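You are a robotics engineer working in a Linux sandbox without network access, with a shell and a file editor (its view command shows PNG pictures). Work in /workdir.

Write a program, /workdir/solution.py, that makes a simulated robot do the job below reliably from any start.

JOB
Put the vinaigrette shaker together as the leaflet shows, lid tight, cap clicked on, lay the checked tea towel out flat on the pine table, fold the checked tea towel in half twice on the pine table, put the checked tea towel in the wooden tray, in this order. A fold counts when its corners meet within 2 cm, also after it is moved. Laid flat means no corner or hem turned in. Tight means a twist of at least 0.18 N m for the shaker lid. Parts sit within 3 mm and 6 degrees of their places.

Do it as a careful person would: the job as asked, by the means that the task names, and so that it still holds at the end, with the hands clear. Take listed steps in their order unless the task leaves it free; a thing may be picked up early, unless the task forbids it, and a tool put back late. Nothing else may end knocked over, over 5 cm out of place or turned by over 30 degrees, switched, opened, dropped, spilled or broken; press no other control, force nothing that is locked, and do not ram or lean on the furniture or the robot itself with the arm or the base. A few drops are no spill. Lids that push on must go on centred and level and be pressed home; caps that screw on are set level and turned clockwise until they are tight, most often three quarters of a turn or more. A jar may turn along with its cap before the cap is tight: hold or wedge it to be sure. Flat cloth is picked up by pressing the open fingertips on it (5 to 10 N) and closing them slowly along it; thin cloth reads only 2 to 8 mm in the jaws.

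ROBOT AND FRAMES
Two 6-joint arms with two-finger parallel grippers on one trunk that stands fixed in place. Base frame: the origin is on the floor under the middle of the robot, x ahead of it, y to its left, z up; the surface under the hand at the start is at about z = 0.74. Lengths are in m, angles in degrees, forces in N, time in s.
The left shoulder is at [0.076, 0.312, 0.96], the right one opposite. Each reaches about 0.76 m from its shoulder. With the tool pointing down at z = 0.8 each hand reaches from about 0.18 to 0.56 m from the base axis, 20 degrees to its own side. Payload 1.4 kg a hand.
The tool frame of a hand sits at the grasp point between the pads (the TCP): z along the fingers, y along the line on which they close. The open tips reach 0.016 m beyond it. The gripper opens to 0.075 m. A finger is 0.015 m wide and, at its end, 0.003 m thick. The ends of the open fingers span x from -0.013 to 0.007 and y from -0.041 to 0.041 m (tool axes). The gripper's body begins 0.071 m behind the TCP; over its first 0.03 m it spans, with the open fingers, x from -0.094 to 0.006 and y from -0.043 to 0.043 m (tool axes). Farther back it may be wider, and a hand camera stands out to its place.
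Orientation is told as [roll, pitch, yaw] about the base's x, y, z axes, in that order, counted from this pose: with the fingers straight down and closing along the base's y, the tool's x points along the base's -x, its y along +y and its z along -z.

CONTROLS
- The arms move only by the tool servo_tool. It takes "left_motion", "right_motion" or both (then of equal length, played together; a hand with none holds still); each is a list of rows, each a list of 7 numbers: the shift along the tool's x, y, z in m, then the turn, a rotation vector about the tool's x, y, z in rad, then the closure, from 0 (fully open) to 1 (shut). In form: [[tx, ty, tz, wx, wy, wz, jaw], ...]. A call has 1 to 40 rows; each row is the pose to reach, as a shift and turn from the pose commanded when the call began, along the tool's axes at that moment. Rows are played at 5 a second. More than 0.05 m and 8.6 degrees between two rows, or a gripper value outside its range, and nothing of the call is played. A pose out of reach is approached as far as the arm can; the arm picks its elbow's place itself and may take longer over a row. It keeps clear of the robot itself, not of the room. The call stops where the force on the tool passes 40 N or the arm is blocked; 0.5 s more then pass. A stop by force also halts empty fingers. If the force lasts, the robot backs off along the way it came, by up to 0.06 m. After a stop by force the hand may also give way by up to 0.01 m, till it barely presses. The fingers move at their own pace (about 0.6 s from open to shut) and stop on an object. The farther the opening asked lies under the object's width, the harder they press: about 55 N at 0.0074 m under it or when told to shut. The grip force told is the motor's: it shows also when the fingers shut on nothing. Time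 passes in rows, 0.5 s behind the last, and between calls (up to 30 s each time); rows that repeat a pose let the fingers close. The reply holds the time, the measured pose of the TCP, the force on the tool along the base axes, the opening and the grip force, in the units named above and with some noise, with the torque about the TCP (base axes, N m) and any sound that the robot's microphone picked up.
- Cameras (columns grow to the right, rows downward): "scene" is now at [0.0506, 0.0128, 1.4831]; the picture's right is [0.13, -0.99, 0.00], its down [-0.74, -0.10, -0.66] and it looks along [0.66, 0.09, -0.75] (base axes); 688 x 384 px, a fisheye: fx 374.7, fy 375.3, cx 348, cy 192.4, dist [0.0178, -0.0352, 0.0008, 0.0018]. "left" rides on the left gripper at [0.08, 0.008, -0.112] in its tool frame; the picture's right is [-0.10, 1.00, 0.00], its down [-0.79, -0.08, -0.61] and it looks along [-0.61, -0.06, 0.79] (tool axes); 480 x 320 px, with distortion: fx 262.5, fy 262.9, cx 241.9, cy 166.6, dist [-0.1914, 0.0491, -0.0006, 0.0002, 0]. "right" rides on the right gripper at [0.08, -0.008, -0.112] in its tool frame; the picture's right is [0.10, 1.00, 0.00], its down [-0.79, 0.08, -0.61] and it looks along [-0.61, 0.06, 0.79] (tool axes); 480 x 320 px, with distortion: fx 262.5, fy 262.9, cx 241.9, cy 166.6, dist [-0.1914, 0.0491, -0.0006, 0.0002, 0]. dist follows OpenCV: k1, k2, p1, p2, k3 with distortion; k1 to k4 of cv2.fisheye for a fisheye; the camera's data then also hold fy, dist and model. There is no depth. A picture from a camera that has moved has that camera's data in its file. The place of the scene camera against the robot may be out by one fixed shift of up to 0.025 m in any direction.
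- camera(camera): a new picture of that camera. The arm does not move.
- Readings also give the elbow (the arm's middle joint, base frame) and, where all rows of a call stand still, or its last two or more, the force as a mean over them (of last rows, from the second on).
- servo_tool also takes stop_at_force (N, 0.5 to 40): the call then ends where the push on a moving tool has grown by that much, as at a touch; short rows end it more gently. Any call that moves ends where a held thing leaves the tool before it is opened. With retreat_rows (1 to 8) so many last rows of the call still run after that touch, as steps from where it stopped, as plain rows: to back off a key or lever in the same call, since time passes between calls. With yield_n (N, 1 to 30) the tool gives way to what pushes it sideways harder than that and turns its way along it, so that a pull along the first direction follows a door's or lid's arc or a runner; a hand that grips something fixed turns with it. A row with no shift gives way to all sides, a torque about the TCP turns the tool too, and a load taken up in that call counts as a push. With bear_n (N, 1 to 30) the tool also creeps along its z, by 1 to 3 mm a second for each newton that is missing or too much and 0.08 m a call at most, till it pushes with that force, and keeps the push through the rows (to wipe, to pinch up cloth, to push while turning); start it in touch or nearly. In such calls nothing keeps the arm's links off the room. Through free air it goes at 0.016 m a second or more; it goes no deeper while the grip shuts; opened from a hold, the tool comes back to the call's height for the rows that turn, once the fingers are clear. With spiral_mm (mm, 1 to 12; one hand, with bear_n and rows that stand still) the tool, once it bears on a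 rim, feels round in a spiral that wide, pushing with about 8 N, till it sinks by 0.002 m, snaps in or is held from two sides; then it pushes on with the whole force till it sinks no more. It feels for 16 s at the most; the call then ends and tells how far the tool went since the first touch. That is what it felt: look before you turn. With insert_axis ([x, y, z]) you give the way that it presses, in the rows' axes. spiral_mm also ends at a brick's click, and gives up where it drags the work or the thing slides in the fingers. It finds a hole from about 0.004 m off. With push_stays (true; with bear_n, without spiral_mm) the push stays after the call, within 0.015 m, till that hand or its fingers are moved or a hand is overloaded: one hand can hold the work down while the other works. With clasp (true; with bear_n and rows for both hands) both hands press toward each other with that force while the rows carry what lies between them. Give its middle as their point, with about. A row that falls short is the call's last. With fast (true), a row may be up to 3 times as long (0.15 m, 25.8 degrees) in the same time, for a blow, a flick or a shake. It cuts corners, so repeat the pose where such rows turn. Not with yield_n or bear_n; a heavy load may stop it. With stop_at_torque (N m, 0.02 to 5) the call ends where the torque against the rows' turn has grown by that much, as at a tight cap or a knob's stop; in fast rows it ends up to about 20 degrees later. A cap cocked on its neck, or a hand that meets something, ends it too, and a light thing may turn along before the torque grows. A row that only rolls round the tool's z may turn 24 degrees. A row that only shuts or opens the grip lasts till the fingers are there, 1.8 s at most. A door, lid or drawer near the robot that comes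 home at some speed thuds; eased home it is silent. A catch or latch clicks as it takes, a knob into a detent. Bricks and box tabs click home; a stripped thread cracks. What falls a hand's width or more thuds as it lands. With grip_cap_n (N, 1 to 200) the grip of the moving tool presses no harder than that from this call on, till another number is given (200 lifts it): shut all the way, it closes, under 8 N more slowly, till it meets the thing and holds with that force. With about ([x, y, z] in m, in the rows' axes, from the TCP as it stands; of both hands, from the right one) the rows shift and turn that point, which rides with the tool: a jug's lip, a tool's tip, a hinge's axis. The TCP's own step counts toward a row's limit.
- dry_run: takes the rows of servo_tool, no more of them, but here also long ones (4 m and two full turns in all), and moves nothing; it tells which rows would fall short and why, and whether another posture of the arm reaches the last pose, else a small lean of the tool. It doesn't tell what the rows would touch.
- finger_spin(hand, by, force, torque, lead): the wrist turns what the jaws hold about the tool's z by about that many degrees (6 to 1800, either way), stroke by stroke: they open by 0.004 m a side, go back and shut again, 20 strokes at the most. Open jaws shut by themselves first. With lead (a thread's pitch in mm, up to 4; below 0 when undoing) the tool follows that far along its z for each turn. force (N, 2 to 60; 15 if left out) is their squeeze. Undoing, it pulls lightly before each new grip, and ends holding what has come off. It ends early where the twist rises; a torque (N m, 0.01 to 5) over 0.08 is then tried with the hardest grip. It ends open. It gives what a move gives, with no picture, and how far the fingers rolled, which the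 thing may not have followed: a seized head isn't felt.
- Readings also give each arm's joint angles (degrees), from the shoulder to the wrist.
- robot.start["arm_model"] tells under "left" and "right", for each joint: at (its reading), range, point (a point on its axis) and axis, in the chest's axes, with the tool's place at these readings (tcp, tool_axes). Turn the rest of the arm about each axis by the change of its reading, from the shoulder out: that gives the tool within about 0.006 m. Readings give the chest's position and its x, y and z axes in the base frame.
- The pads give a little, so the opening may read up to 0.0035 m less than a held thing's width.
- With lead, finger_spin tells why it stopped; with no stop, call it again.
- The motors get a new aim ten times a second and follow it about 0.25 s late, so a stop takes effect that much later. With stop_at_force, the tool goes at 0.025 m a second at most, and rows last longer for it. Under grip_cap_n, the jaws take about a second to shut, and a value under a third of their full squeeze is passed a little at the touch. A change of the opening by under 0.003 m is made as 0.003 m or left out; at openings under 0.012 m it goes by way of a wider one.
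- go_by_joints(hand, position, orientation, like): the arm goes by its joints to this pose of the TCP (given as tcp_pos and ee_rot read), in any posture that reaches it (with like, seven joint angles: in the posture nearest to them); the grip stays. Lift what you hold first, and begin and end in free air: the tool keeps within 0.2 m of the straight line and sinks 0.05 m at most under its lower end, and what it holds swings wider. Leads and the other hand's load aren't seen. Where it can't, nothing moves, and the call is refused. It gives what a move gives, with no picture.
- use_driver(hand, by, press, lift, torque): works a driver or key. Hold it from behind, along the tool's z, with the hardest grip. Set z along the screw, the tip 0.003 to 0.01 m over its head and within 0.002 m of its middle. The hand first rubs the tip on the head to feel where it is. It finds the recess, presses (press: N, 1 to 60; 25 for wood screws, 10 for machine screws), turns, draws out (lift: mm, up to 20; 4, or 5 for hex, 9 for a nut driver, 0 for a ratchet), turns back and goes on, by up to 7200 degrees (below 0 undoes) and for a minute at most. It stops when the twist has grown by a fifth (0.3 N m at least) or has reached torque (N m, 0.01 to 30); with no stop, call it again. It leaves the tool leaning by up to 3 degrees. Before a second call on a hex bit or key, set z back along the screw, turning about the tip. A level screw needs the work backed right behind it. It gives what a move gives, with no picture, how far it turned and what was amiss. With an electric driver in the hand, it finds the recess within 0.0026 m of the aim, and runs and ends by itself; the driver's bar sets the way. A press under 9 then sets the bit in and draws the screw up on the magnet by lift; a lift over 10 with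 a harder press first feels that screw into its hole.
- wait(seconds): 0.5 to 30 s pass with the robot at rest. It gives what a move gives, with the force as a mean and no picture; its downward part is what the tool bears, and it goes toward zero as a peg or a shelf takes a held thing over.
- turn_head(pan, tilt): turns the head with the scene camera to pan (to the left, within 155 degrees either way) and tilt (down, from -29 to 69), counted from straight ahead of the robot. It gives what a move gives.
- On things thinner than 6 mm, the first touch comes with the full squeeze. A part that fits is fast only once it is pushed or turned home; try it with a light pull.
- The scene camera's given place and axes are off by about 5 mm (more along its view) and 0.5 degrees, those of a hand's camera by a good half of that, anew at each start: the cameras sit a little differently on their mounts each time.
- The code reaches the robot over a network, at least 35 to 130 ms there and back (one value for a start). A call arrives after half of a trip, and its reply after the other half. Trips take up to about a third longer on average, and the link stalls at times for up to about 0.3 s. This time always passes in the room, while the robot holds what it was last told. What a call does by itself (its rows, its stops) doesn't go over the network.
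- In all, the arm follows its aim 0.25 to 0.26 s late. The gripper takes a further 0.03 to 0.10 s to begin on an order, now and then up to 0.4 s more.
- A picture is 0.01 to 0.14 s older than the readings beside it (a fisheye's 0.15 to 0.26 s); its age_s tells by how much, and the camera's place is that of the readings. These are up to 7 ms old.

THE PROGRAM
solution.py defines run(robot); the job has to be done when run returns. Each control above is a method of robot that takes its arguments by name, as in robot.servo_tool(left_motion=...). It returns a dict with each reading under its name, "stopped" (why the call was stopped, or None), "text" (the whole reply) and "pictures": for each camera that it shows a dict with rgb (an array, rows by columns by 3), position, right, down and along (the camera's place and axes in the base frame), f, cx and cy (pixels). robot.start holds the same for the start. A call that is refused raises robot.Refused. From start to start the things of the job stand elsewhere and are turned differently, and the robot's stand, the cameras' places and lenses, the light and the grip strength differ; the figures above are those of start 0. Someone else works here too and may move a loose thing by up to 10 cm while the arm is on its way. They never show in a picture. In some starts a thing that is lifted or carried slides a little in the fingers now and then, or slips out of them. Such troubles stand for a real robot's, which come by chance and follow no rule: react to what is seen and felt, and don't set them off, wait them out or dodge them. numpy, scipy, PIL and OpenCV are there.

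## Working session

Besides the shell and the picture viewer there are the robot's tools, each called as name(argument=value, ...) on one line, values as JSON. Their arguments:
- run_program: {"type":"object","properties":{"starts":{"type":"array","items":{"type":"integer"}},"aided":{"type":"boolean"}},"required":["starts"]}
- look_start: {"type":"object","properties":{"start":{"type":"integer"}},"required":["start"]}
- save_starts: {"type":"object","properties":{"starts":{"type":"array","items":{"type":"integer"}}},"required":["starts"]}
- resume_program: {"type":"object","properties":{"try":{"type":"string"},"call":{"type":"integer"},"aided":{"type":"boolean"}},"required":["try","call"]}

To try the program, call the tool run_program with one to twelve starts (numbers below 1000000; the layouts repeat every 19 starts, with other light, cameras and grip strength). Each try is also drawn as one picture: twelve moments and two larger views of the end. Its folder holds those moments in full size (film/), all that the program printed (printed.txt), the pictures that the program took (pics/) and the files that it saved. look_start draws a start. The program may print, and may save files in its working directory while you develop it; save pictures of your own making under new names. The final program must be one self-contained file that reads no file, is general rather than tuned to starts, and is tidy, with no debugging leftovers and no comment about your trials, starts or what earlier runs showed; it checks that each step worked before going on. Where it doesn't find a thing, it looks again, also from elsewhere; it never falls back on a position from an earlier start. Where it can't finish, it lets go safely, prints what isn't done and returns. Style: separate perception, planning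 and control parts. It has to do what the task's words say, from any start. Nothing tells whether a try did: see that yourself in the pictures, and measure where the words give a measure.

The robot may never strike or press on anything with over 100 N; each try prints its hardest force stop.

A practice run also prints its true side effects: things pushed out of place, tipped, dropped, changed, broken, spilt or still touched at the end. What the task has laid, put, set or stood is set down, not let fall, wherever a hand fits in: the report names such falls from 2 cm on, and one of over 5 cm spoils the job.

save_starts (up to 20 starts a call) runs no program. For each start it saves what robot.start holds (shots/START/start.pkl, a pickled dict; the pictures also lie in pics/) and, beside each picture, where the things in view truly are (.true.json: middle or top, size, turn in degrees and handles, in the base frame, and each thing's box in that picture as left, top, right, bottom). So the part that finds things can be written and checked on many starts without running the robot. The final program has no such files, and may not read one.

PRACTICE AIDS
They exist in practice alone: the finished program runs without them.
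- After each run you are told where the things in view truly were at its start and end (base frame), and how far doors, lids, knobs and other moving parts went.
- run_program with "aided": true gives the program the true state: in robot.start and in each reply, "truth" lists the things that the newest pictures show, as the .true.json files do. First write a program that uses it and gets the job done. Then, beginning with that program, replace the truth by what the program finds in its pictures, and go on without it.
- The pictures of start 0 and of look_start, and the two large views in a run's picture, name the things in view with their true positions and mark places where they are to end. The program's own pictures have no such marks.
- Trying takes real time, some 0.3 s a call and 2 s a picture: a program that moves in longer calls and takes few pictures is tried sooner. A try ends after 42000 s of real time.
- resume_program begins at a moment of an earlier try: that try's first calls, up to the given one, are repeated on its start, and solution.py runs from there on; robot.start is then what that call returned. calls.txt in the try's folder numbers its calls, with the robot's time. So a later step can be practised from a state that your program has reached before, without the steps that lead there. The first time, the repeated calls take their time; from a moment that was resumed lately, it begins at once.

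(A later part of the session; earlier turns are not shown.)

```bash
cd /workdir/dev && cat xl.py; echo -------; cat dbg.py; echo ------; cat build.py mk.sh fk.py fake.py v9.py; echo -----; cat x14.py
```

```text
def C(): return np.array(TRUTH['checked tea towel']['own_corners'])
def mm(v): return (np.asarray(v)*1000).round(0).astype(int).tolist()
def resume(robot):
    rig,(layout,parts,spread)=restore(robot,BLOB); job=TowelJob(rig,layout,parts.values()); job.parts=parts; job.spread=spread; return job
def gaps():
    c=C(); return 'c1-c0',mm(c[1]-c[0]),'c2-c3',mm(c[2]-c[3]),'c3-c0',mm(c[3]-c[0]),'max',round(1000*norm(c[:,None]-c).max()),'open',TRUTH['checked tea towel']['lies_open'],'top',TRUTH['checked tea towel']['top_z']
def near_truth(p,r=0.06): return {k:mm(d) for k,d in enumerate(C()-p) if norm(d)<r}
def shut(job,arms,rows,gap=0):
    for _ in range(4):
        with contextlib.suppress(Dropped): job.rig.grip(arms,gap,rows=rows,hold=3); break
        for a in arms: a.gap=a.opening
def lever(a,pose): return (a.torque-np.cross(pose.R@TIPS,a.force))@np.cross(pose.R[:,1],UP)/max(a.force[2],3)
def nudge(rig,a,pose,hold=3):
    dq=a.joints_for(pose)-a.goal
    track=[(a.aim+dq*s,a.course,Step(a.goal+dq*s,a.gap,a.load)) for s in [0,0.5]+[1]*(hold+1)]
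    m={a.name+'_motion':rig._relative(a,track)}; a.aim,a.goal=a.aim+dq,a.goal+dq; rig._servo([a],m,{})
def level(job,a,pose,gap):
    rig=job.rig; axis=unit(np.cross(pose.R[:,1],UP)); out=[]; gain=4.5
    for _ in range(6):
        l=lever(a,pose)
        if out and l*out[-1]<0: gain/=2
        out.append(round(1000*l))
        if abs(l)<0.2*gap: break
        T=a.target; nudge(rig,a,T.turned(rotation(axis*np.clip(gain*l*a.force[2],-1.5,1.5)),T.to_base(TIPS)))
    trace('level',a.name,out,round(math.degrees(a.pose.R[2,1]),2))
    return pose.turned(rotation(axis*math.degrees(a.pose.R[2,1]-pose.R[2,1])),pose.to_base(TIPS))
def move(job,ways,leans,pace=0.02,**o):
    """ways {arm:[(point,inward)]}"""
    counts=np.max([np.ceil(norm(np.diff([a.target.to_base(TIPS)]+[p for p,_ in w],axis=0))/0.04) for a,w in ways.items()],axis=0).astype(int); routes={}
    for a,w in ways.items():
        here,yaw,track=a.target.to_base(TIPS),yaw_of(a.target),[]
        for (p,inward),n in zip(w,np.maximum(counts,1)):
            out=a.outward(p); turn=0 if inward is None else wrap(inward+job.grips[a]-out)-wrap(yaw-out)
            track+=[(here+(p-here)*s,yaw+turn*s) for s in np.arange(1,n+1)/n]; here,yaw=p,yaw+turn
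        poses=[holding(a,p,y,leans[a]) for p,y in track]; routes[a]=[swinging(a.target,poses[0],s) for s in (0.25,0.5,0.75)]+poses
    trace('carry',min(arm_gap(job.rig.arms,dict(zip(routes,ps))) for ps in zip(*routes.values())))
    job.rig.follow(routes,pace=pace,**o); job.check_grips()
def sweep(job,a,guess,inset,turn=0,pitch=0,gap=0.06,force=8):
    rig=job.rig; axes=tool_axes(bearing(guess.inward)+turn,pitch); pose=tips_at(guess.tip+guess.inward*inset,axes)
    rig.travel(a,leant_into_reach(a,pose.backed(0.055),2),hold=3,gap=WIDEST,grip_cap_n=200)
    c=replace(Cloth(rig.look(a),job.layout,patch(guess.tip)).corner_near(guess,0.06) or guess,inward=guess.inward); before=near_truth(c.tip)
    pose=tips_at(c.tip+c.inward*inset,axes); trace('gaps',arm_gap(rig.arms,{a:pose}),body_gap(a,a.joints_for(pose)),level=0); pose=level(job,a,job.press_on(a,pose,gap,force,0.0015),gap); shut(job,[a],8); o=a.opening
    job.grips[a]=wrap(yaw_of(pose)-bearing(c.inward)); rig.straight({a:pose.raised(0.005)},pace=0.01); rig.look(a)
    trace('sweep',a.name,before,'open',o,a.opening,'lean',round(angle_between(pose.R[:,2],-UP)),'yaw',round(job.grips[a]),'held',near_truth(fingertips(a)),level=0); job.check_grips()
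    return c
def away(job,name):
    L,R=job.rig.arms; job.withdraw(); job.survey(); trace(name,*gaps(),level=0); checkpoint(name,job.rig,(job.layout,job.parts,job.spread))
def zfold(job,way0,near,way,name,order,leans,inset=0.022,floor=0.005,drag=0.03,short=0.0):
    rig=job.rig; L,R=rig.arms; S=Sheet(job.survey(),way0); trace('sheet',mm(S.size),*gaps(),level=0); tips={}
    for a in order:
        tips[a]=sweep(job,a,Corner(S.at(-S.size[0]/2,a.side*S.size[1]/2),heading(S.yaw-45*a.side)),inset,*order[a])
    mid=(fingertips(L)+fingertips(R))/2; width=norm(tips[L].tip-tips[R].tip); span=width-1.41*inset-0.003; length=S.size[0]*0.95-0.7*inset; u0=heading(S.yaw); u=heading(way); v=heading(way+90)
    def pair(st,**o): move(job,{a:[(p+heading(w+90)*a.side*span/2,w-45*a.side) for p,w in st] for a in rig.arms},leans,**o)
    top=at_height(near-u*drag,TABLE+length+0.035); over=at_height(mid+u0*0.3*length,TABLE+0.6*length); turn=wrap(way-S.yaw)
    pair([(at_height(mid+u0*0.02,TABLE+0.08),S.yaw),(over*0.7+top*0.3,S.yaw+turn*0.5),(top,way)],hold=6); rig.look(); trace('hang',mm(C()-top),level=0)
    pair([(at_height(near+u*(a*length-drag*max(1-2*a,0)),TABLE+h*length),way) for a,h in [(-0.01,1.02),(0.1,0.92),(0.27,0.8),(0.5,0.63),(0.64,0.47)]],pace=0.018,hold=2)
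    cloth=job.survey(); ends={}
    for a in rig.arms:
        g=Corner(at_height(near+v*a.side*width/2,TABLE),heading(way-45*a.side)); c=cloth.corner_near(g,0.08); ends[a]=replace(c or g,inward=g.inward); trace('scene',a.name,c and (mm(c.tip-g.tip),near_truth(c.tip)),level=0)
    half=(length+0.7*inset)/2-0.7*inset; spot=lambda a: ends[a].tip+ends[a].inward*(inset+short)
    move(job,{a:[(spot(a)+u*half*(1-0.97*heading(t)[0])+UP*half*0.95*heading(t)[1],None) for t in (80,60,40,22)] for a in rig.arms},leans,pace=0.015,hold=3)
    for a in rig.arms:
        c=Cloth(rig.look(a),job.layout,patch(ends[a].tip)).corner_near(ends[a],0.025); trace('under',a.name,c and (mm(c.tip-ends[a].tip),round(c.angle),near_truth(c.tip,0.04)),level=0)
        if c: ends[a]=replace(c,inward=ends[a].inward)
    c0=C(); move(job,{a:[(spot(a)+UP*(floor+0.015-job.sag[a]*0),None)] for a in rig.arms},leans,pace=0.01,hold=2)
    rig.settle({a:a.target for a in rig.arms},within=0.002,tries=2)
    rig.straight({a:a.target.raised(job.sag[a]-0.015) for a in rig.arms},pace=0.005); rig.look(R); rig.look(L)
    trace('landed',*gaps(),'moved',[mm(d) for d in C()-c0 if norm(d)<0.03],[mm(fingertips(a)-spot(a)) for a in rig.arms],level=0)
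    shut(job,[L,R],6,0.035); job.release(L,R,gap=0.035); rig.look(R); away(job,name)
def aim(job,a,sheet,point,yaws,gap):
    rig=job.rig; pose=job.plan(a,point,yaws,gap)
    rig.travel(a,leant_into_reach(a,pose.backed(0.06),2) or pose.raised(0.04),hold=3,gap=WIDEST,grip_cap_n=200)
    seen=sheet.seen_again(point,Cloth(rig.look(a),job.layout,patch(point)))
    trace('shift',None if seen is None else mm(seen-point),round(yaw_of(pose)),round(angle_between(pose.R[:,2],-UP)),level=0)
    return pose if seen is None else pose.shifted(seen-point)
def along(line,turns=(0,10,-10),sides=(0,180)): return [(abs(t)/10,line+s+t) for t in turns for s in sides]
def tuck(job,a,pose,gap,line,force=8,rows=8):
    rig=job.rig; c0=C(); pose=level(job,a,job.press_on(a,pose,gap,force,0.0012),gap); shut(job,[a],rows); o=a.opening
    job.grips[a]=wrap(yaw_of(pose)-line); rig.straight({a:pose.raised(0.004)},pace=0.01); rig.look(a); trace('tuck',a.name,'open',o,a.opening,mm((C()-c0)[:,:2]),level=0)
def pair(job,stations,span,**o):
    job.carry({a:[(vec(c[:2],z)+heading(line)*a.side*span/2,line) for c,z,line in stations] for a in job.rig.arms},**o)
def lay(job,centre,way,length,span,line,floor=TABLE,drag=0.04,pace=0.018,end=0.008):
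    u=heading(way); free=centre-u*length/2
    pair(job,[(free-u*(0.025+drag),floor+length+0.045,line)],span,hold=6,pace=pace); job.rig.look(); trace('hang',*gaps(),mm(C()[:,2]-TABLE),level=0)
    st=[(-0.07,1.12),(0.0,1.02),(0.1,0.92),(0.27,0.8),(0.54,0.63),(0.82,0.38),(0.97,0.17)]
    pair(job,[(free+u*(a*length-drag*(1-a/2)),floor+h*length,line) for a,h in st]+[(free+u*(length-0.008),floor+end,line)],span,pace=pace); job.rig.look(); trace('laid',*gaps(),level=0)
def fold1(job,centre,bias=0.002,gap=0.042,line2=168):
    rig=job.rig; L,R=rig.arms; S=Sheet(job.survey(),0); trace('sheet',mm(S.size),level=0); h=S.size[0]/2
    pts={L:S.at(-h+0.016,bias),R:S.at(h-0.016,bias)}; line=bearing(pts[L]-pts[R]); length=0.485*S.size[1]
    tuck(job,L,aim(job,L,S,pts[L],along(line),gap),gap,line)
    job.carry({L:[(L.target.to_base(TIPS)+UP*0.004,None)]},lean=38)
    tuck(job,R,aim(job,R,S,pts[R],along(line),gap),gap,line); l,r=(a.target.to_base(TIPS) for a in (L,R)); mid,span=(l+r)/2,norm(l-r)
    pair(job,[(mid,TABLE+0.03,line),(mid,TABLE+0.12,line),(mid,TABLE+length+0.045,line2)],span,hold=0,pace=0.018)
    lay(job,centre,line2+90,length,span,line2); shut(job,[L,R],5,0.025); job.release(L,R,gap=0.025); away(job,'fold1')
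-------

import pickle, time, zlib, base64, traceback
np.set_printoptions(precision=3, suppress=True, linewidth=200)
LOG = {'calls': [], 'views': [], 'lines': [], 'states': {}, 'data': []}
TRUTH = {}
CALL0 = [0]
def ncall(): return CALL0[0] + len(LOG['calls'])
def trace(*a, level=1):
    s = f'[{ncall()}] ' + ' '.join(f'{x:.4g}' if isinstance(x, (float, np.floating)) else str(x).replace('np.float64', '') for x in a)
    LOG['lines'].append(s)
    if level == 0: print(s)
    if level == 2 and a[0] != 'settle': LOG['lines'].pop()
def trace_view(v): v.call = ncall(); v.truth = dict(TRUTH); LOG['views'].append(v)
def keep(name, *a): LOG['data'].append((ncall(), name, a))
KNOWN = {h + x for h in ('left', 'right') for x in ['_tcp_pos', '_ee_rot', '_force', '_torque', '_opening', '_grip_force', '_joint angles', '_elbow', '_mean force', " joints allow a turn about the tool's z of"]} | {'time', 'chest position', 'chest axes', 'head pan, tilt'}
class Spy:
    def __init__(s, robot):
        s.robot = robot; s.start = robot.start; s.Refused = robot.Refused; s.note(robot.start); s.t0 = time.time()
    def note(s, r):
        for t in r.get('truth') or []: TRUTH[t['name']] = t
    def __getattr__(s, name):
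        def f(**a):
            r = getattr(s.robot, name)(**a); s.note(r)
            LOG['calls'].append((name, a, {k: v for k, v in r.items() if k != 'pictures'}))
            extra = [l for l in r['text'].split('\n') if l.split(':')[0] not in KNOWN and not l.startswith('stops so far')]
            if extra and name != 'camera': trace('   >', ' | '.join(extra)[:300])
            return r
        return f
def plain(o):
    if isinstance(o, Kind): return ("@kind", o.name)
    if isinstance(o, (Pose, View, Slab, Arm, Chain)) or hasattr(o, '__dataclass_fields__') or type(o).__name__ in ('Scene', 'World', 'Layout'):
        return ('@', type(o).__name__, {k: plain(v) for k, v in o.__dict__.items()})
    if isinstance(o, dict): return {plain(k) if isinstance(k, Kind) else k: plain(v) for k, v in o.items()}
    if isinstance(o, list): return [plain(v) for v in o]
    if isinstance(o, tuple): return tuple(plain(v) for v in o)
    return o
def unplain(o):
    if isinstance(o, tuple) and len(o) == 2 and isinstance(o[0], str) and o[0] == "@kind": return KINDS[o[1]]
    if isinstance(o, tuple) and len(o) == 3 and isinstance(o[0], str) and o[0] == '@':
        x = object.__new__(globals()[o[1]]); x.__dict__.update({k: unplain(v) for k, v in o[2].items()}); return x
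    if isinstance(o, dict): return {unplain(k): unplain(v) for k, v in o.items()}
    if isinstance(o, list): return [unplain(v) for v in o]
    if isinstance(o, tuple): return tuple(unplain(v) for v in o)
    return o
def checkpoint(name, rig, extra=None):
    LOG['states'][name] = (ncall(), pickle.dumps(plain((rig.arms, rig.scene_error, extra)))); trace('checkpoint', name)
def restore(robot, blob):
    n, s = pickle.loads(zlib.decompress(base64.b64decode(blob))); CALL0[0] = n
    rig = object.__new__(Rig); rig.robot = robot; rig.sounds = []
    rig.arms, rig.scene_error, extra = unplain(pickle.loads(s)); rig.left, rig.right = rig.arms; RIG[0] = rig
    return rig, extra
def save_log(robot):
    open('trace.txt', 'w').write('\n'.join(LOG['lines']) + '\n')
    pickle.dump(plain(LOG), open('log.pkl', 'wb')); print('real', round(time.time() - robot.t0), 'calls', ncall())
def debug_run(robot, body):
    robot = Spy(robot)
    try: body(robot)
    except Exception: trace(traceback.format_exc()[-350:], level=0)
    finally: save_log(robot)
def load_log(name): return unplain(pickle.load(open(f'/workdir/runs/{name}/log.pkl', 'rb')))

TNAMES = {'shaker': 'shaker lid', 'bottle with the strainer': 'strainer insert', 'bottle': 'vinaigrette shaker', 'strainer': 'strainer insert', 'lid': 'shaker lid', 'cap': 'spout cap'}
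def verdict(part):
    t = TRUTH.get(TNAMES[part.kind.name])
    return '' if not t else f"err {(((part.at(0.122) if part.kind is SHAKER else part.at(0.119) if part.kind is OPEN_SHAKER else part.middle) - t['centre']) * 1000).round(1)} t{part.tilt:.0f}/{t['tilt']}"
def truths(*names):
    return ' '.join(f"{n}{TRUTH[TNAMES[n]]['centre']}t{TRUTH[TNAMES[n]]['tilt']}y{TRUTH[TNAMES[n]]['yaw']:.0f}" for n in names or list(TNAMES)[2:] if TNAMES[n] in TRUTH)
KINDS = {k.name: k for k in (BOTTLE, STRAINER, LID, CAP, SHAKER, OPEN_SHAKER)}
def towel_truth(corner=None):
    t = TRUTH.get('checked tea towel')
    if not t: return ''
    c = np.array(t['own_corners'])
    if corner is None: return f"open {t['lies_open']} top {t['top_z']} " + ' '.join(str(x) for x in c)
    k = norm((c - corner.tip)[:, :2]).argmin()
    return f'c{k} err {((corner.tip - c[k]) * 1000).round(0)}'
def towel_held(arm):
    RIG[0].look(arm); t = TRUTH.get('checked tea towel')
    if not t: return ''
    d = np.array(t['own_corners']) - arm.pose.to_base(TIPS); k = norm(d).argmin()
    return f'holds c{k} at {(d[k] * 1000).round(0)}'
RIG = [None]
------
"""build.py final | build.py EXPERIMENT.py [try checkpoint]"""
import sys, glob, pickle, zlib, base64
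def source(debug):
    s = ''.join(open(f).read() for f in sorted(glob.glob('/workdir/dev/src/*.py')))
    if debug: return s + open('/workdir/dev/dbg.py').read()
    return ''.join(l for l in s.splitlines(True) if '#DBG' not in l)
if __name__ == '__main__':
    if sys.argv[1] == 'final': s = source(False)
    else:
        s = source(True)
        if len(sys.argv) > 2:
            st = pickle.load(open(f'/workdir/runs/{sys.argv[2]}/log.pkl', 'rb'))['states'][sys.argv[3]]
            s += f'\nBLOB = {base64.b64encode(zlib.compress(pickle.dumps(st)))!r}\n'; print('resume', sys.argv[2], 'call', st[0])
        s += '\n' + open(sys.argv[1]).read() + '\ndef run(robot): debug_run(robot, body)\n'
    compile(s, 'solution.py', 'exec'); open('/workdir/solution.py', 'w').write(s)
#!/bin/bash
# mk.sh LIB RUN CHECKPOINT 'body'
cd /workdir/dev; cat $1 > /tmp/x.py; printf 'def body(robot):\n    job=resume(robot); rig=job.rig; L,R=rig.arms\n    %s\n' "$4" >> /tmp/x.py; python3 build.py /tmp/x.py $2 $3
from fake import *
src=open('/tmp/x.py').read(); exec(src)
rig=FakeRig(sys.argv[1],sys.argv[2]); layout,parts,spread=rig.extra; job=TowelJob(rig,layout,parts.values()); job.parts=parts; job.spread=spread; rig.room=job.room
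n=rig.L['states'][sys.argv[2]][0]; rig.view=[v for v in rig.L['views'] if v.fisheye and v.call<=n+1][-1]; sol_dev.TRUTH.update(rig.view.truth)
resume=lambda r: job
if len(sys.argv)>3: exec(sys.argv[3])
import time; t0=time.time(); body(None); print(time.time()-t0,[l[10:] for l in sol_dev.LOG["lines"] if "carry" in l]); print("rows",rig.rows)
"""A kinematic stand-in that replays one scene picture, to catch plain errors in motion code."""
from env import *
class FakeRig(Rig):
    def __init__(s,run,cp='cal'):
        s.L=load_log(run); st=unplain(pickle.loads(s.L['states'][cp][1])); s.arms,s.scene_error,s.extra=st; s.left,s.right=s.arms; s.sounds=[]; s.rows=0; sol_dev.RIG[0]=s; s.views=[]; s.room=None; s.worst=1
    def _servo(s,arms,motions,options):
        s.rows+=len(next(iter(motions.values())))
        for a in arms: a.q=a.goal.copy(); a.opening=max(a.gap,0.002); a.force=-a.load*1.2
        return False
    def play(s,tracks,**o):
        if s.room:
            for a,steps in tracks.items():
                for st in steps:
                    P=a.chain.true_pose(st.q,a.errors); c=s.room.distance(P.to_base(gripper_points(st.gap)))
                    if c<0.008: print('  close',a.name,P.p,round(c,3))
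        return Rig.play(s,tracks,**o)
    def look(s,arm=None): return s.view
def guard_play(s,tracks,**o):
    n=len(next(iter(tracks.values()))); g=[arm_gap(s.arms,{a:a.chain.true_pose(tracks[a][k].q,a.errors) for a in tracks}) for k in range(n)]; b=[body_gap(a,st.q) for a in tracks for st in tracks[a]]
    if min(g)<0.028 or min(b)<0.003: print('  guard',round(min(g),3),np.argmin(g),n,round(min(b),3),[tracks[a][-1] and a.chain.forward(tracks[a][-1].q).p for a in tracks])
    return _play(s,tracks,**o)
_play=FakeRig.play; FakeRig.play=guard_play
from env import *
import sys
def mark(v):
    im=np.ascontiguousarray(v.rgb).copy(); t=v.truth.get('checked tea towel')
    for k,c in enumerate(t['own_corners'] if t else []):
        p=v.project(np.array(c)).astype(int); cv2.circle(im,tuple(map(int,p)),2,(0,0,255),-1); cv2.putText(im,str(k),(int(p[0])+4,int(p[1])-4),0,0.45,(0,0,255),1)
    return im
if __name__=='__main__':
    ims=[]
    for a in sys.argv[1].split(','):
        r,lo,hi=a.split(':'); L=load_log(r); vs=[v for v in L['views'] if int(lo)<=v.call<=int(hi) and (not v.fisheye or len(sys.argv)>4)]; print([v.call for v in vs])
        ims+=[mark(v)[50:370,150:630] if v.fisheye else mark(v) for v in vs]
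    show(ims,int(sys.argv[2]),float(sys.argv[3]))
-----
def shaker_first(robot):
    rig=Rig(robot); layout,views=calibrate(rig); job=ShakerJob(rig,layout,views)
    checkpoint('cal',rig,(layout,job.parts))
    for k,(name,step) in enumerate(job.steps()):
        for tries in range(3):
            try: step(); break
            except Trouble as t:
                trace('TROUBLE',name,t,level=0); job.free_hands()
        else: break
    park(rig); rig.look(); trace(truths()); checkpoint('done',rig,(layout,job.parts))
    return rig,layout,job.parts
def gaps():
    c=np.array(TRUTH['checked tea towel']['own_corners']); return 'sides',(norm(c-np.roll(c,-1,0))*1000).round(0),'diag',(norm(c[:2]-c[2:])*1000).round(0)
def box(job):
    cloth=job.survey(); (cx,cy),(w,h),a=cv2.minAreaRect(cloth.contour.astype(np.float32))
    if w<h: w,h,a=h,w,a+90
    return Slab(vec(cx,cy),wrap(a-90,180)+90,(w,h))
def across(job,arm,point,yaw,inward,gap):
    for s in (0,0.006,0.012,0.018,0.024,0.03):
        pose=plan_pinch(arm,point+heading(inward)*s,[(0,yaw),(0,yaw+180)],job.room,gap)
        if pose: break
    trace('across',s); job.pinch(arm,pose,inward,gap)
def fold1(job):
    rig=job.rig; S=job.spread; cloth=job.survey(); trace('laid',towel_truth(),*gaps(),level=0); near={}; far={}
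    for arm in rig.arms:
        for d,u in ((near,-1),(far,1)):
            g=Corner(S.at(u*S.size[0]/2,arm.side*S.size[1]/2),heading(S.yaw-arm.side*(90+45*u)))
            c=cloth.corner_near(g,0.07) or cloth.tip_toward(-g.inward); c.inward=g.inward
            d[arm]=c
    for arm in rig.arms:
        for d,facing in ((near,False),(far,True)):
            try: d[arm]=replace(job.find_corner(arm,d[arm],facing),inward=d[arm].inward)
            except Trouble as t: trace(t)
        job.pinch_corner(arm,far[arm],True)
    checkpoint('far',rig,(job.layout,job.parts,S,near,far,list(job.grips.values())))
    job.carry({arm:[(p,None) for p in arch(at_height(far[arm].tip+INSET*far[arm].inward,TABLE+0.015),at_height(near[arm].tip+INSET*near[arm].inward,TABLE+0.015))] for arm in rig.arms},pace=0.02)
    rig.look(); trace(towel_truth(),[fingertips(a)-near[a].tip for a in rig.arms])
    job.release(*rig.arms); job.withdraw()
def fold2(job,variant):
    R=job.rig.right; B=box(job); trace('fold1',towel_truth(),*gaps(),B,level=0); checkpoint('fold1',job.rig,(job.layout,job.parts,job.spread)); l=B.size[0]/2
    if variant==0:
        across(job,R,B.at(-l+0.008,0),B.yaw-90,B.yaw,0.05)
        job.carry({R:[(p,None) for p in arch(B.at(-l+0.012,0,TABLE+0.02),B.at(l-0.012,0,TABLE+0.02))]},pace=0.02)
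    else:
        across(job,R,B.at(0,0),B.yaw-90,B.yaw,0.06); way=laying(l)
        job.carry({R:[(B.at(0,0,way[0][1]+0.02),None),(B.at(0.17,0,way[0][1]+0.02),None)]},pace=0.018,hold=5); job.rig.look(); trace('hang',towel_truth())
        job.carry({R:[(B.at(0.17-d*1.2,0,z),None) for d,z in way[1:]]+[(B.at(-0.16,0,TABLE+0.012),None)]},pace=0.02)
    job.rig.look(); trace(towel_truth()); job.release(R); job.withdraw(R)
def stow(job,variant,end):
    """end: +1 the left end, -1 the right one"""
    R=job.rig.right; B=box(job); trace('fold2',towel_truth(),*gaps(),B,level=0); checkpoint('fold2',job.rig,(job.layout,job.parts,job.spread)); l=B.size[0]; T=job.layout.tray
    across(job,R,B.at(end*(l/2-0.01),0),B.yaw-90,B.yaw+90+90*end,0.055); way=laying(l)
    d=1 if variant==0 else -1; stop=d*(l/2-0.012); start=-d*(0.135 if variant==0 else 0.2); top=way[0][1]+0.04; inward=T.yaw+90+90*d
    job.carry({R:[(B.at(end*l*0.1,0,TABLE+l*0.8),None),(B.at(-end*l*0.2,0,top),None),(T.at(start,0,top),inward)]},pace=0.018,hold=5); job.rig.look(); trace('hang',towel_truth())
    s=abs(stop-start)/l/1.04
    job.carry({R:[(T.at(start+d*a*s,0,z+0.008),None) for a,z in way[1:]]+[(T.at(stop,0,TABLE+0.018),None)]},pace=0.018)
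    job.rig.look(); trace(towel_truth()); job.release(R,gap=0.035); job.withdraw(R); job.survey(); trace('stowed',towel_truth(),*gaps(),level=0)
def body(robot):
    rig,layout,parts=shaker_first(robot); job=TowelJob(rig,layout,parts.values()); job.parts=parts; L,R=rig.arms
    for tries in range(3):
        try:
            job.take_ends(); job.take_flaps(*job.lay_doubled(0.46)); job.take_hem(*job.lay_doubled(0.52)); job.lay_from_hem(); break
        except Trouble as t:
            trace('TROUBLE',t,level=0)
            if job.grips: job.put_down(*job.grips)
            job.withdraw()
    checkpoint('laid',rig,(layout,parts,job.spread))
    k=int(np.asarray(robot.start['pictures']['scene']['rgb']).sum())%4; trace('variant',k,level=0)
    fold1(job); fold2(job,min(k,1))
    stow(job,*[(1,-1),(1,-1),(0,-1),(0,1)][k])
```

```bash
cd /workdir/runs && for r in 03[1-9]_start62 04[0-6]_start62; do echo "== $r"; grep -E "max|landed|sweep|under" $r/printed.txt | cut -c1-210 | head -8; done; cat ../dev/xg.py | cut -c1-260 | head -40
```

```text
== 031_start62
== 032_start62
[407] landed tips [[15, -20, 20], [20, 12, 18]] corners [26, -10, 12] [23, 15, 8] tail moved [[-1, 2, -2], [-1, 0, 0]]
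== 033_start62
== 034_start62
[410] landed tips [[10, -5, 10], [12, 2, 11]] corners [12, -4, 9] [15, 6, 1] tail moved [[-1, 2, -7], [-4, 0, 0]]
== 035_start62
[399] laid c2-c1 [9, 3, 7] c3-c0 [13, 4, -3] c1-c0 [-3, 497, -5] max 500 open 0.47
[404] fold1 c2-c1 [13, 3, 9] c3-c0 [13, 4, -3] c1-c0 [21, 494, -5] max 498 open 0.5
== 036_start62
== 037_start62
== 038_start62
== 039_start62
== 040_start62
[399] hang c1-c0 [10, 0, 3] c2-c3 [17, 29, 0] c3-c0 [333, -96, 9] max 356 open 0.13 top 1.012
[401] laid c1-c0 [1, 27, 2] c2-c3 [5, 6, 2] c3-c0 [334, -97, -3] max 358 open 0.5 top 0.761
[406] fold1 c1-c0 [1, 28, 2] c2-c3 [5, 6, 2] c3-c0 [331, -99, -3] max 356 open 0.5 top 0.761
[424] hang c1-c0 [-143, 221, -19] c2-c3 [-10, 118, -31] c3-c0 [9, -2, 11] max 272 open 0.16 top 0.949
[426] laid c1-c0 [-87, 227, 0] c2-c3 [81, 153, 3] c3-c0 [5, 4, 0] max 243 open 0.33 top 0.781
[431] fold2 c1-c0 [-87, 227, 0] c2-c3 [81, 153, 4] c3-c0 [5, 4, 0] max 243 open 0.33 top 0.778
== 041_start62
== 042_start62
[410] hang c1-c0 [33, 30, -4] c2-c3 [6, 3, -19] c3-c0 [332, -81, 3] max 347 open 0.09 top 1.021
[412] laid c1-c0 [14, 7, -5] c2-c3 [0, 12, 0] c3-c0 [340, -52, -9] max 344 open 0.45 top 0.772
[417] fold1 c1-c0 [15, 7, -5] c2-c3 [0, 12, 0] c3-c0 [340, -52, -9] max 344 open 0.48 top 0.762
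[429] c1-c0 [15, 7, -5] c2-c3 [0, 12, 0] c3-c0 [340, -52, -9] max 344 open 0.48 top 0.762
== 043_start62
[403] hang c1-c0 [-6, -9, 439] c2-c3 [27, -13, 419] c3-c0 [-52, 319, 31] max 545 open 0.06 top 1.255
[406] under left None
[407] under right ([-11, 23, 0], 85, 'c0 err [-5.  2. -6.]')
[410] landed c1-c0 [-2, -9, 1] c2-c3 [-21, -35, -7] c3-c0 [34, 339, 13] max 350 open 0.46 top 0.769 moved [[-3, 6, -5], [0, 4, 0]] [[-1, 2, 3], [-2, 1, 14]]
[415] fold1 c1-c0 [-12, 3, 2] c2-c3 [-13, -41, -11] c3-c0 [28, 344, 11] max 345 open 0.47 top 0.769
== 044_start62
[415] under left None
[416] under right ([-16, 21, 0], 86, 'c0 err [-6.  2. -6.]')
[419] landed c1-c0 [-8, 6, 20] c2-c3 [-3, -25, -4] c3-c0 [20, 343, 11] max 344 open 0.46 top 0.767 moved [[-2, 3, -5], [-1, 2, -3]] [[-5, 0, 7], [-7, 6, 12]]
[424] fold1 c1-c0 [-18, 8, 8] c2-c3 [0, -23, -5] c3-c0 [13, 353, 9] max 353 open 0.48 top 0.77
== 045_start62
[408] hang c1-c0 [28, -14, -58] c2-c3 [39, 26, -15] c3-c0 [331, -78, -38] max 377 open 0.13 top 1.019
[410] laid c1-c0 [32, 18, -1] c2-c3 [24, 39, 0] c3-c0 [346, -69, -1] max 371 open 0.44 top 0.772
[415] fold1 c1-c0 [32, 19, -2] c2-c3 [25, 38, 0] c3-c0 [345, -69, -2] max 371 open 0.46 top 0.765
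[441] hang c1-c0 [-116, 145, -10] c2-c3 [-25, 242, -96] c3-c0 [60, 3, 86] max 262 open 0.23 top 0.949
[443] laid c1-c0 [-61, 153, -1] c2-c3 [72, 210, -1] c3-c0 [-27, 35, 0] max 249 open 0.28 top 0.783
[448] fold2 c1-c0 [-61, 153, -1] c2-c3 [71, 210, -1] c3-c0 [-26, 35, 0] max 249 open 0.28 top 0.782
== 046_start62
def C(): return np.array(TRUTH['checked tea towel']['own_corners'])
def mm(v): return (np.asarray(v)*1000).round(0).astype(int).tolist()
def corner_guess(S,u,side): return Corner(S.at(u*S.size[0]/2,side*S.size[1]/2),heading(S.yaw-side*(90+45*u)))
def peek(job,arm,point,yaw):
    job.rig.travel(arm,holding(arm,at_height(point,0.81)+heading(yaw)*0.01,yaw),height=0.81,hold=3,gap=WIDEST); return job.rig.look(arm)
def fold1(job,inset,turn,land,height,drag=0.04):
    rig=job.rig; S=job.spread; cloth=job.survey(); far={}; near={}; c0=C()
    for arm in rig.arms:
        for d,u in ((near,-1),(far,1)):
            g=corner_guess(S,u,arm.side); d[arm]=replace(cloth.corner_near(g,0.07) or cloth.tip_toward(-g.inward),inward=g.inward)
    for arm in rig.arms:
        far[arm]=replace(job.find_corner(arm,far[arm],True),inward=far[arm].inward)
        job.pinch_corner(arm,far[arm],True,inset[arm.side<0]); trace('moved',mm(C()-c0),'open',arm.opening,towel_held(arm),level=0); c0=C()
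        if arm.side>0: job.carry({arm:[(arm.target.to_base(TIPS)+vec(0,-0.02,0),None)]},pace=0.01)
    ends={arm:near[arm].tip+heading(S.yaw)*drag+near[arm].inward*land[arm.side<0] for arm in rig.arms}
    half=S.size[0]/2-0.02
    def at(arm,angle):
        start=arm_start[arm]; share=min(angle/60,1); side=(ends[arm]-start)@heading(S.yaw+90)*(1-share)
        return at_height(ends[arm]+heading(S.yaw)*half*(1+heading(angle)[0])-heading(S.yaw+90)*side,TABLE+0.004+0.95*half*heading(angle)[1])
    arm_start={arm:arm.target.to_base(TIPS) for arm in rig.arms}
    inward=lambda arm,a: S.yaw-arm.side*(135-turn[arm.side<0]*np.clip((a-45)/90,0,1))
    job.carry({arm:[(at(arm,a),inward(arm,a)) for a in (45,60,75,90,105,120,135,150)] for arm in rig.arms},pace=0.02,hold=3)
    for arm in rig.arms:
        guess=replace(near[arm],tip=near[arm].tip+heading(S.yaw)*drag); v=rig.look(arm)
        k=1 if arm.side>0 else 0; ends[arm]=at_height(C()[k],TABLE)+near[arm].inward*land[arm.side<0]
    rig.look(); c0=C()
    job.carry({arm:[(at_height(ends[arm],TABLE+height[arm.side<0]),None)] for arm in rig.arms},pace=0.012,hold=3)
    rig.look(); c=C(); trace('landed tips',[mm(fingertips(a)-c[k]) for a,k in zip(rig.arms,(1,0))],'corners',mm(c[2]-c[1]),mm(c[3]-c[0]),'tail moved',mm(c[:2]-c0[:2]),level=0)
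    trace([a.force for a in rig.arms],[a.opening for a in rig.arms],level=0); job.release(*rig.arms); rig.look(); c=C(); trace('released',mm(c[2]-c[1]),mm(c[3]-c[0]),mm(c[:2]-c0[:2]),level=0)
    for arm,k in zip(rig.arms,(1,0)): peek(job,arm,c[k],-45*arm.side)
    job.withdraw(); job.survey(); checkpoint('fold1',rig,(job.layout,job.parts,S))
def slide_tray(job):
    rig=job.rig; R=rig.right; T=job.layout.tray; p=T.at(0,-T.size[1]/2+0.003,TABLE+0.012); pose=tips_at(p,tool_axes(T.yaw))
    rig.travel(R,pose.raised(0.04),gap=0.04); rig.settle({R:pose.raised(0.04)},within=0.003); rig.straight({R:pose},pace=0.01); rig.grip([R],0,rows=4,hold=5,grip_cap_n=25); f=R.force
    rig.straight({R:pose.shifted(vec(0.02,0,0))},pace=0.005,free=False); rig.look(); trace('tray',R.opening,f,R.force,mm(R.pose.p-pose.p),TRUTH.get('wooden tray'),level=0)
    rig.straight({R:pose},pace=0.005,free=False); rig.grip([R],0.04,rows=3); rig.straight({R:pose.raised(0.05)})
def resume(robot):
    rig,(layout,parts,spread)=restore(robot,BLOB); job=TowelJob(rig,layout,parts.values()); job.parts=parts; job.spread=spread; return job
```

```bash
cd /workdir/runs && for r in 03[1-9]_start62; do echo "== $r"; cut -c1-200 $r/printed.txt | head -9; tail -3 $r/solution.py 2>/dev/null | cut -c1-300; done; ls 034_start62; cat ../dev/xh.py | cut -c1-330 | head -34
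```

```text
== 031_start62
[380] laid open 0.95 top 0.76 [ 0.231 -0.281  0.757] [0.252 0.201 0.742] [0.595 0.202 0.741] [ 0.566 -0.292  0.741] sides [483. 343. 495. 336.] diag [605. 585.]
[413] fold1 open 0.47 top 0.777 [ 0.244 -0.28   0.741] [0.268 0.213 0.741] [0.262 0.187 0.752] [ 0.239 -0.271  0.743] sides [494.  29. 459.  10.] diag [467. 485.] Slab(centre=array([ 0.295, -0.036]), 
[427] fold2 open 0.22 top 0.784 [0.262 0.188 0.779] [0.263 0.193 0.741] [0.258 0.157 0.746] [0.264 0.199 0.747] sides [38. 37. 42. 34.] diag [45.  9.] Slab(centre=array([0.306, 0.11 ]), yaw=87.8335571
[444] stowed open 0.22 top 0.804 [ 0.456 -0.477  0.778] [ 0.407 -0.478  0.754] [ 0.408 -0.427  0.746] [ 0.504 -0.455  0.741] sides [ 55.  52. 100.  64.] diag [ 76. 101.]
real 418 calls 444
    fold1(job); fold2(job,0); stow(job,1,-1)

def run(robot): debug_run(robot, body)
== 032_start62
[390] moved [[3, 0, -11], [19, 11, -1], [12, -8, 32], [16, 18, 0]] open 0.0022
[401] moved [[7, -4, -5], [0, 0, 0], [-29, -12, -25], [-5, 8, 15]] open 0.0016
[407] landed tips [[15, -20, 20], [20, 12, 18]] corners [26, -10, 12] [23, 15, 8] tail moved [[-1, 2, -2], [-1, 0, 0]]
[410] released [10, -14, 21] [27, 20, 14] [[-1, 2, -3], [-3, 0, 0]]
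[423] tray 0.006 [-0.54  0.27  5.07] [-3.92  0.99  0.85] [16, 0, 1] {'name': 'wooden tray', 'centre': [0.35, -0.436, 0.755], 'size': [0.235, 0.305, 0.03], 'yaw': -98.0, 'tilt': 0, 'foot_top_z': [0.74,
real 199 calls 426
    fold1(job,(0.014,0.014),(0,90),(0.024,0.024),(0.02,0.02)); slide_tray(job)

def run(robot): debug_run(robot, body)
== 033_start62
[391] moved [[-3, 1, -2], [8, 8, -1], [8, -9, 40], [2, 1, 0]] open 0.0012 holds c2 at [2. 4. 8.]
[403] 
    ~~~~~~~~~~^^^^^^^^^^^^^^^^^^^^^^^^^^^^^^^^^^^^^^^^^^^^^^^^^^^^^^^^^^^^^^^^^^^^^^^
  File "solution.py", line 2192, in pinch
    self.check_grips()
    ~~~~~~~~~~~~~~~~^^
  File "solution.py", line 2198, in check_grips
    raise Dropped(f"the {arm.name} hand has no hold on the towel")
<run_path>.Dropped: the right hand has no hold on the towel
    fold1(job,(0.003,0.005),(45,45),(0.004,0.004),(0.008,0.008),drag=0.02)

def run(robot): debug_run(robot, body)
== 034_start62
[392] moved [[0, 4, -7], [17, 12, -1], [9, -11, 48], [12, 12, 0]] open 0.0016 holds c2 at [ 1.  1. -1.]
[404] moved [[10, -7, -9], [0, 0, 0], [-29, -11, -30], [0, 12, 18]] open 0.0016 holds c3 at [ 2. -1. -8.]
[410] landed tips [[10, -5, 10], [12, 2, 11]] corners [12, -4, 9] [15, 6, 1] tail moved [[-1, 2, -7], [-4, 0, 0]]
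[410] [array([-0.07, -1.27,  1.69]), array([-2.07, -0.85,  5.24])] [0.0016, 0.0016]
[413] released [10, -19, 7] [32, 15, 8] [[3, 1, -5], [-4, 0, 0]]
real 158 calls 420
    fold1(job,(0.011,0.013),(45,45),(0.004,0.002),(0.008,0.008),drag=0.02)

def run(robot): debug_run(robot, body)
== 035_start62
[389] pressed [([-3, 1, -9], (6.89), -93), ([0, 2, 7], (13.6), 87)]
[394] pinched [0.0024, 0.0018]
[399] laid c2-c1 [9, 3, 7] c3-c0 [13, 4, -3] c1-c0 [-3, 497, -5] max 500 open 0.47
[404] fold1 c2-c1 [13, 3, 9] c3-c0 [13, 4, -3] c1-c0 [21, 494, -5] max 498 open 0.5
[407] racks, **options)
           ~~~~~~~~~^^^^^^^^^^^^^^^^^^^
  File "solution.py", line 1619, in play
    if self._servo(list(batch), motions, options):
       ~~~~~~~~~~~^^^^^^^^^^^^^^^^^^^^^^^^^^^^^^^
    fold1(job,True); fold2(job,False)

def run(robot): debug_run(robot, body)
== 036_start62
[381] racks, **options)
           ~~~~~~~~~^^^^^^^^^^^^^^^^^^^
  File "solution.py", line 1619, in play
    if self._servo(list(batch), motions, options):
       ~~~~~~~~~~~^^^^^^^^^^^^^^^^^^^^^^^^^^^^^^^
  File "solution.py", line 1638, in _servo
    raise Trouble(f"the arm was stopped: {stopped}")
<run_path>.Trouble: the arm was stopped: out of reach

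    fold1(job); fold2(job)

def run(robot): debug_run(robot, body)
== 037_start62
every row is in reach
right hand would fall short: row 19 (row 19: the arm would meet the other arm; short by 0.006 m and 0.0 degrees; another posture of the arm reaches the last pose)
every row is in reach
real 147 calls 379
    probe(rig,500,200)

def run(robot): debug_run(robot, body)
== 038_start62
the arm was stopped: out of reach
real 206 calls 409
    probe(rig,30,30)

def run(robot): debug_run(robot, body)
== 039_start62
[380] sheet [365, 502]
[381] elf._servo(list(batch), motions, options):
       ~~~~~~~~~~~^^^^^^^^^^^^^^^^^^^^^^^^^^^^^^^
  File "solution.py", line 1744, in _servo
    raise Trouble(f"the arm was stopped: {stopped}")
<run_path>.Trouble: the arm was stopped: stopped in row 31 (left hand): the arm was blocked (arm near the other arm); the commanded pose is now the measured one

real 6 calls 381
    fold1(job); fold2(job)

def run(robot): debug_run(robot, body)
calls.txt
film
film.png
log.pkl
pics
printed.txt
solution.py
trace.txt
def C(): return np.array(TRUTH['checked tea towel']['own_corners'])
def mm(v): return (np.asarray(v)*1000).round(0).astype(int).tolist()
def peek(job,arm,point,yaw):
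    job.rig.travel(arm,holding(arm,at_height(point,0.81)+heading(yaw)*0.01,yaw),height=0.81,hold=3,gap=WIDEST); return job.rig.look(arm)
def resume(robot):
    rig,(layout,parts,spread)=restore(robot,BLOB); job=TowelJob(rig,layout,parts.values()); job.parts=parts; job.spread=spread; return job
def box(job):
    cloth=job.survey(); (cx,cy),(w,h),a=cv2.minAreaRect(cloth.contour.astype(np.float32))
    if w<h: w,h,a=h,w,a+90
    return Slab(vec(cx,cy),wrap(a-90,180)+90,(w,h))
def pinch_pair(job,points,yaws,gap):
    rig=job.rig
    poses={a:plan_pinch(a,p,[(0,yaws[a]),(0,yaws[a]+180)],job.room,gap) for a,p in points.items()}
    rig.follow({a:[overhead(a,p.shifted(vec(0,0.1*a.side,0))),overhead(a,p,p.p[2]+0.06)] for a,p in poses.items()},hold=0,gap=gap,grip_cap_n=200)
    up={a:p.raised(0.02) for a,p in poses.items()}
    rig.straight(up,pace=0.015); rig.settle(up,within=0.0012); rig.straight(poses,pace=0.006,free=False,hold=0)
    for push in (5,8,11):
        rig.follow({a:[p] for a,p in poses.items()},push=-UP*push,least=2)
        if min(a.force[2] for a in poses)>5: break
    trace('pressed',[(mm(a.pose.p-p.p),a.force[2],round(yaw_of(p))) for a,p in poses.items()],level=0)
    for _ in range(2):
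        with contextlib.suppress(Dropped):
            rig.grip(list(poses),0,rows=8,hold=3); break
    rig.straight(up,pace=0.01)
    line=bearing(points[rig.left]-points[rig.right])
    for a,p in poses.items(): job.grips[a]=wrap(yaw_of(p)-line); rig.look(a)
    trace('pinched',[a.opening for a in poses],level=0); job.check_grips()
def pair(job,stations,span,**o):
    """stations: (centre xy, z, bearing of the line from the right hand to the left)"""
    job.carry({a:[(vec(c[:2],z)+heading(line)*a.side*span/2,line) for c,z,line in stations] for a in job.rig.arms},**o)
def lay(job,free,way,length,span,line,floor=TABLE,extra=0.0,pace=0.018):
    """free: where the free edge is to lie; way: bearing from there to the held edge"""
    u=heading(way); top=floor+length+0.02
    pair(job,[(free-u*(0.04+extra),top,line)],span,hold=6,pace=pace); job.rig.look(); trace('hang',mm(C()),level=0)
```

```bash
cd /workdir/dev && python3 v9.py 031_start62:410:445 3 1.0 s
```

```text
[413, 420, 422, 427, 434, 437, 439, 444]
```

View /workdir/view/a.png

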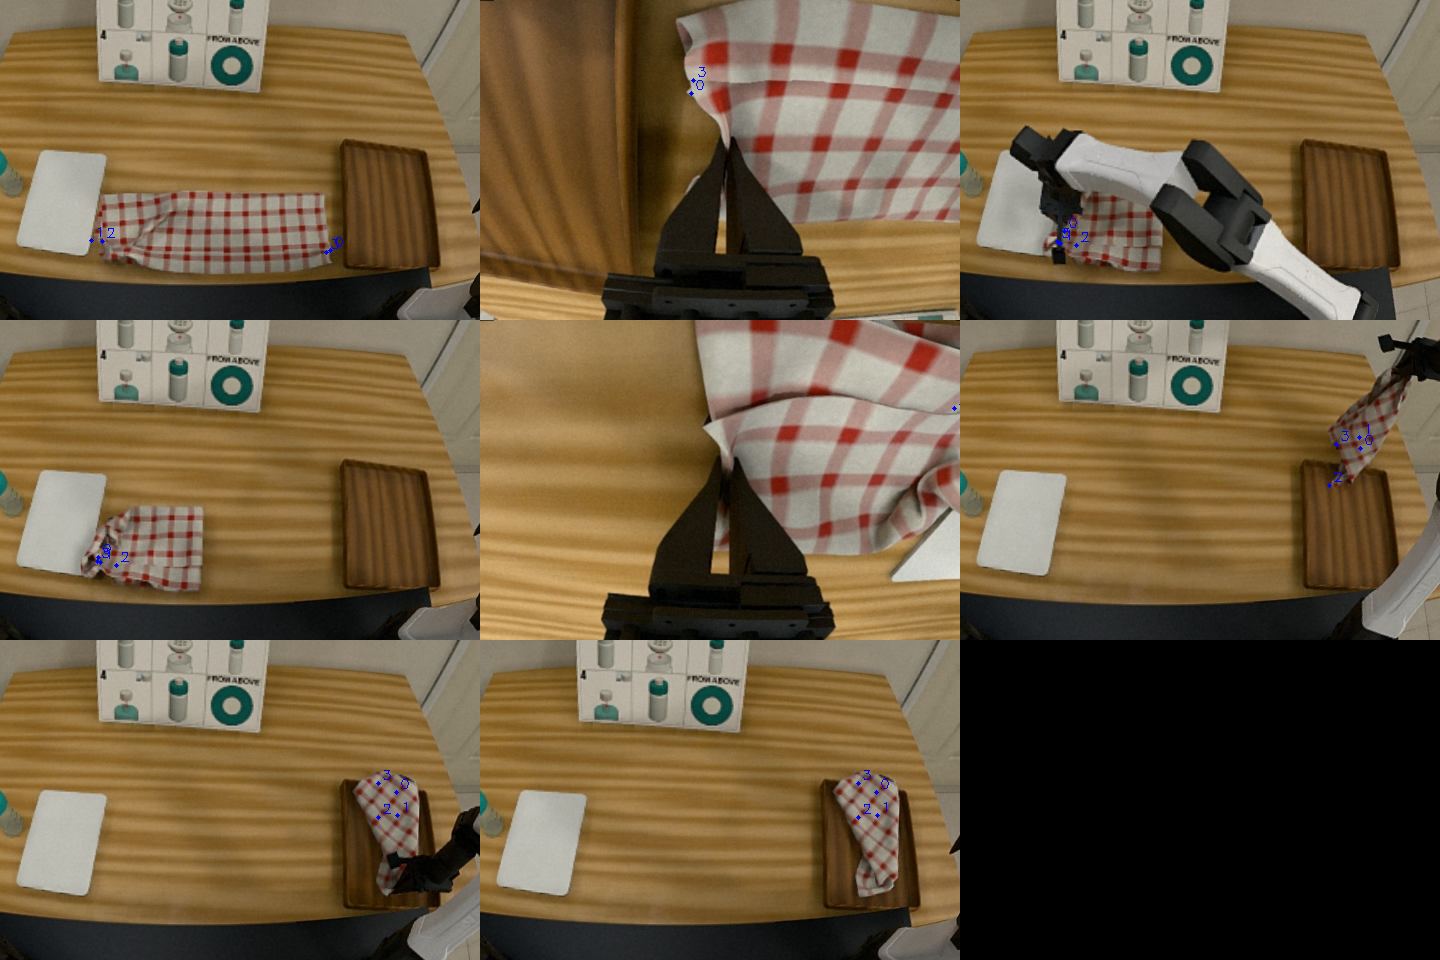

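```bash
cd /workdir/dev && cat env.py; cat > s1.py <<'E'
from env import *
import json,glob
for n in range(19):
    fs=[f for k in (n,n+19) for f in glob.glob(f'/workdir/shots/{k}/pics/*scene.true.json')+glob.glob(f'/workdir/shots/{k}/*scene.true.json')]
    if not fs: print(n,'none'); continue
    d=json.load(open(fs[0])); d=d['things'] if isinstance(d,dict) and 'things' in d else d
    T={t['name']:t for t in d}
    if n==0: print(list(T))
    f=lambda k: (lambda t: f"({t['centre'][0]:.3f},{t['centre'][1]:.3f}) y{t['yaw']:.0f} s{t['size'][0]:.2f}") (next(t for nm,t in T.items() if k in nm)) if any(k in nm for nm in T) else '-'
    print(n,'board',f('board'),'tray',f('tray'),'leaflet',f('leaflet'))
E
python3 s1.py; python3 v9.py 061_start62:462:463,054_start62:449:450,050_start62:415:416 3 1.0 s; grep -h fold2 ../runs/061_start62/printed.txt ../runs/054_start62/printed.txt | cut -c1-200
```

```text
import sys; sys.path.insert(0,'/workdir/dev')
import build, mont, glob, json
open('/tmp/sol_dev.py','w').write(build.source(True)); sys.path.insert(0,'/tmp')
from sol_dev import *
import sol_dev
def show(ims,cols=2,scale=1.0,out='/workdir/view/a.png'): mont.mont([np.ascontiguousarray(i) for i in ims],out,cols,scale)
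['vinaigrette shaker', 'strainer insert', 'shaker lid', 'spout cap', 'checked tea towel', 'pine table', 'linen tray', 'prep board', 'wooden tray']
[463]
[450]
[416]
[463] fold2 c1-c0 [6, 5, 0] c2-c3 [24, 4, 12] c3-c0 [-15, -4, 4] max 27 open 0.26 top 0.78
[450] fold2 c1-c0 [5, 6, -2] c2-c3 [24, 5, 11] c3-c0 [-17, 11, 4] max 27 open 0.26 top 0.78Traceback (most recent call last):
  File "/workdir/dev/s1.py", line 10, in <module>
    print(n,'board',f('board'),'tray',f('tray'),'leaflet',f('leaflet'))
                                      ~^^^^^^^^
  File "/workdir/dev/s1.py", line 9, in <lambda>
    f=lambda k: (lambda t: f"({t['centre'][0]:.3f},{t['centre'][1]:.3f}) y{t['yaw']:.0f} s{t['size'][0]:.2f}") (next(t for nm,t in T.items() if k in nm)) if any(k in nm for nm in T) else '-'
                ~~~~~~~~~~~~~~~~~~~~~~~~~~~~~~~~~~~~~~~~~~~~~~~~~~~~~~~~~~~~~~~~~~~~~~~~~~~~~~~~~~~~~~~~~~~~~~~^^^^^^^^^^^^^^^^^^^^^^^^^^^^^^^^^^^^^^^^^^
  File "/workdir/dev/s1.py", line 9, in <lambda>
    f=lambda k: (lambda t: f"({t['centre'][0]:.3f},{t['centre'][1]:.3f}) y{t['yaw']:.0f} s{t['size'][0]:.2f}") (next(t for nm,t in T.items() if k in nm)) if any(k in nm for nm in T) else '-'
                               ~^^^^^^^^^^
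KeyError: 'centre'
```

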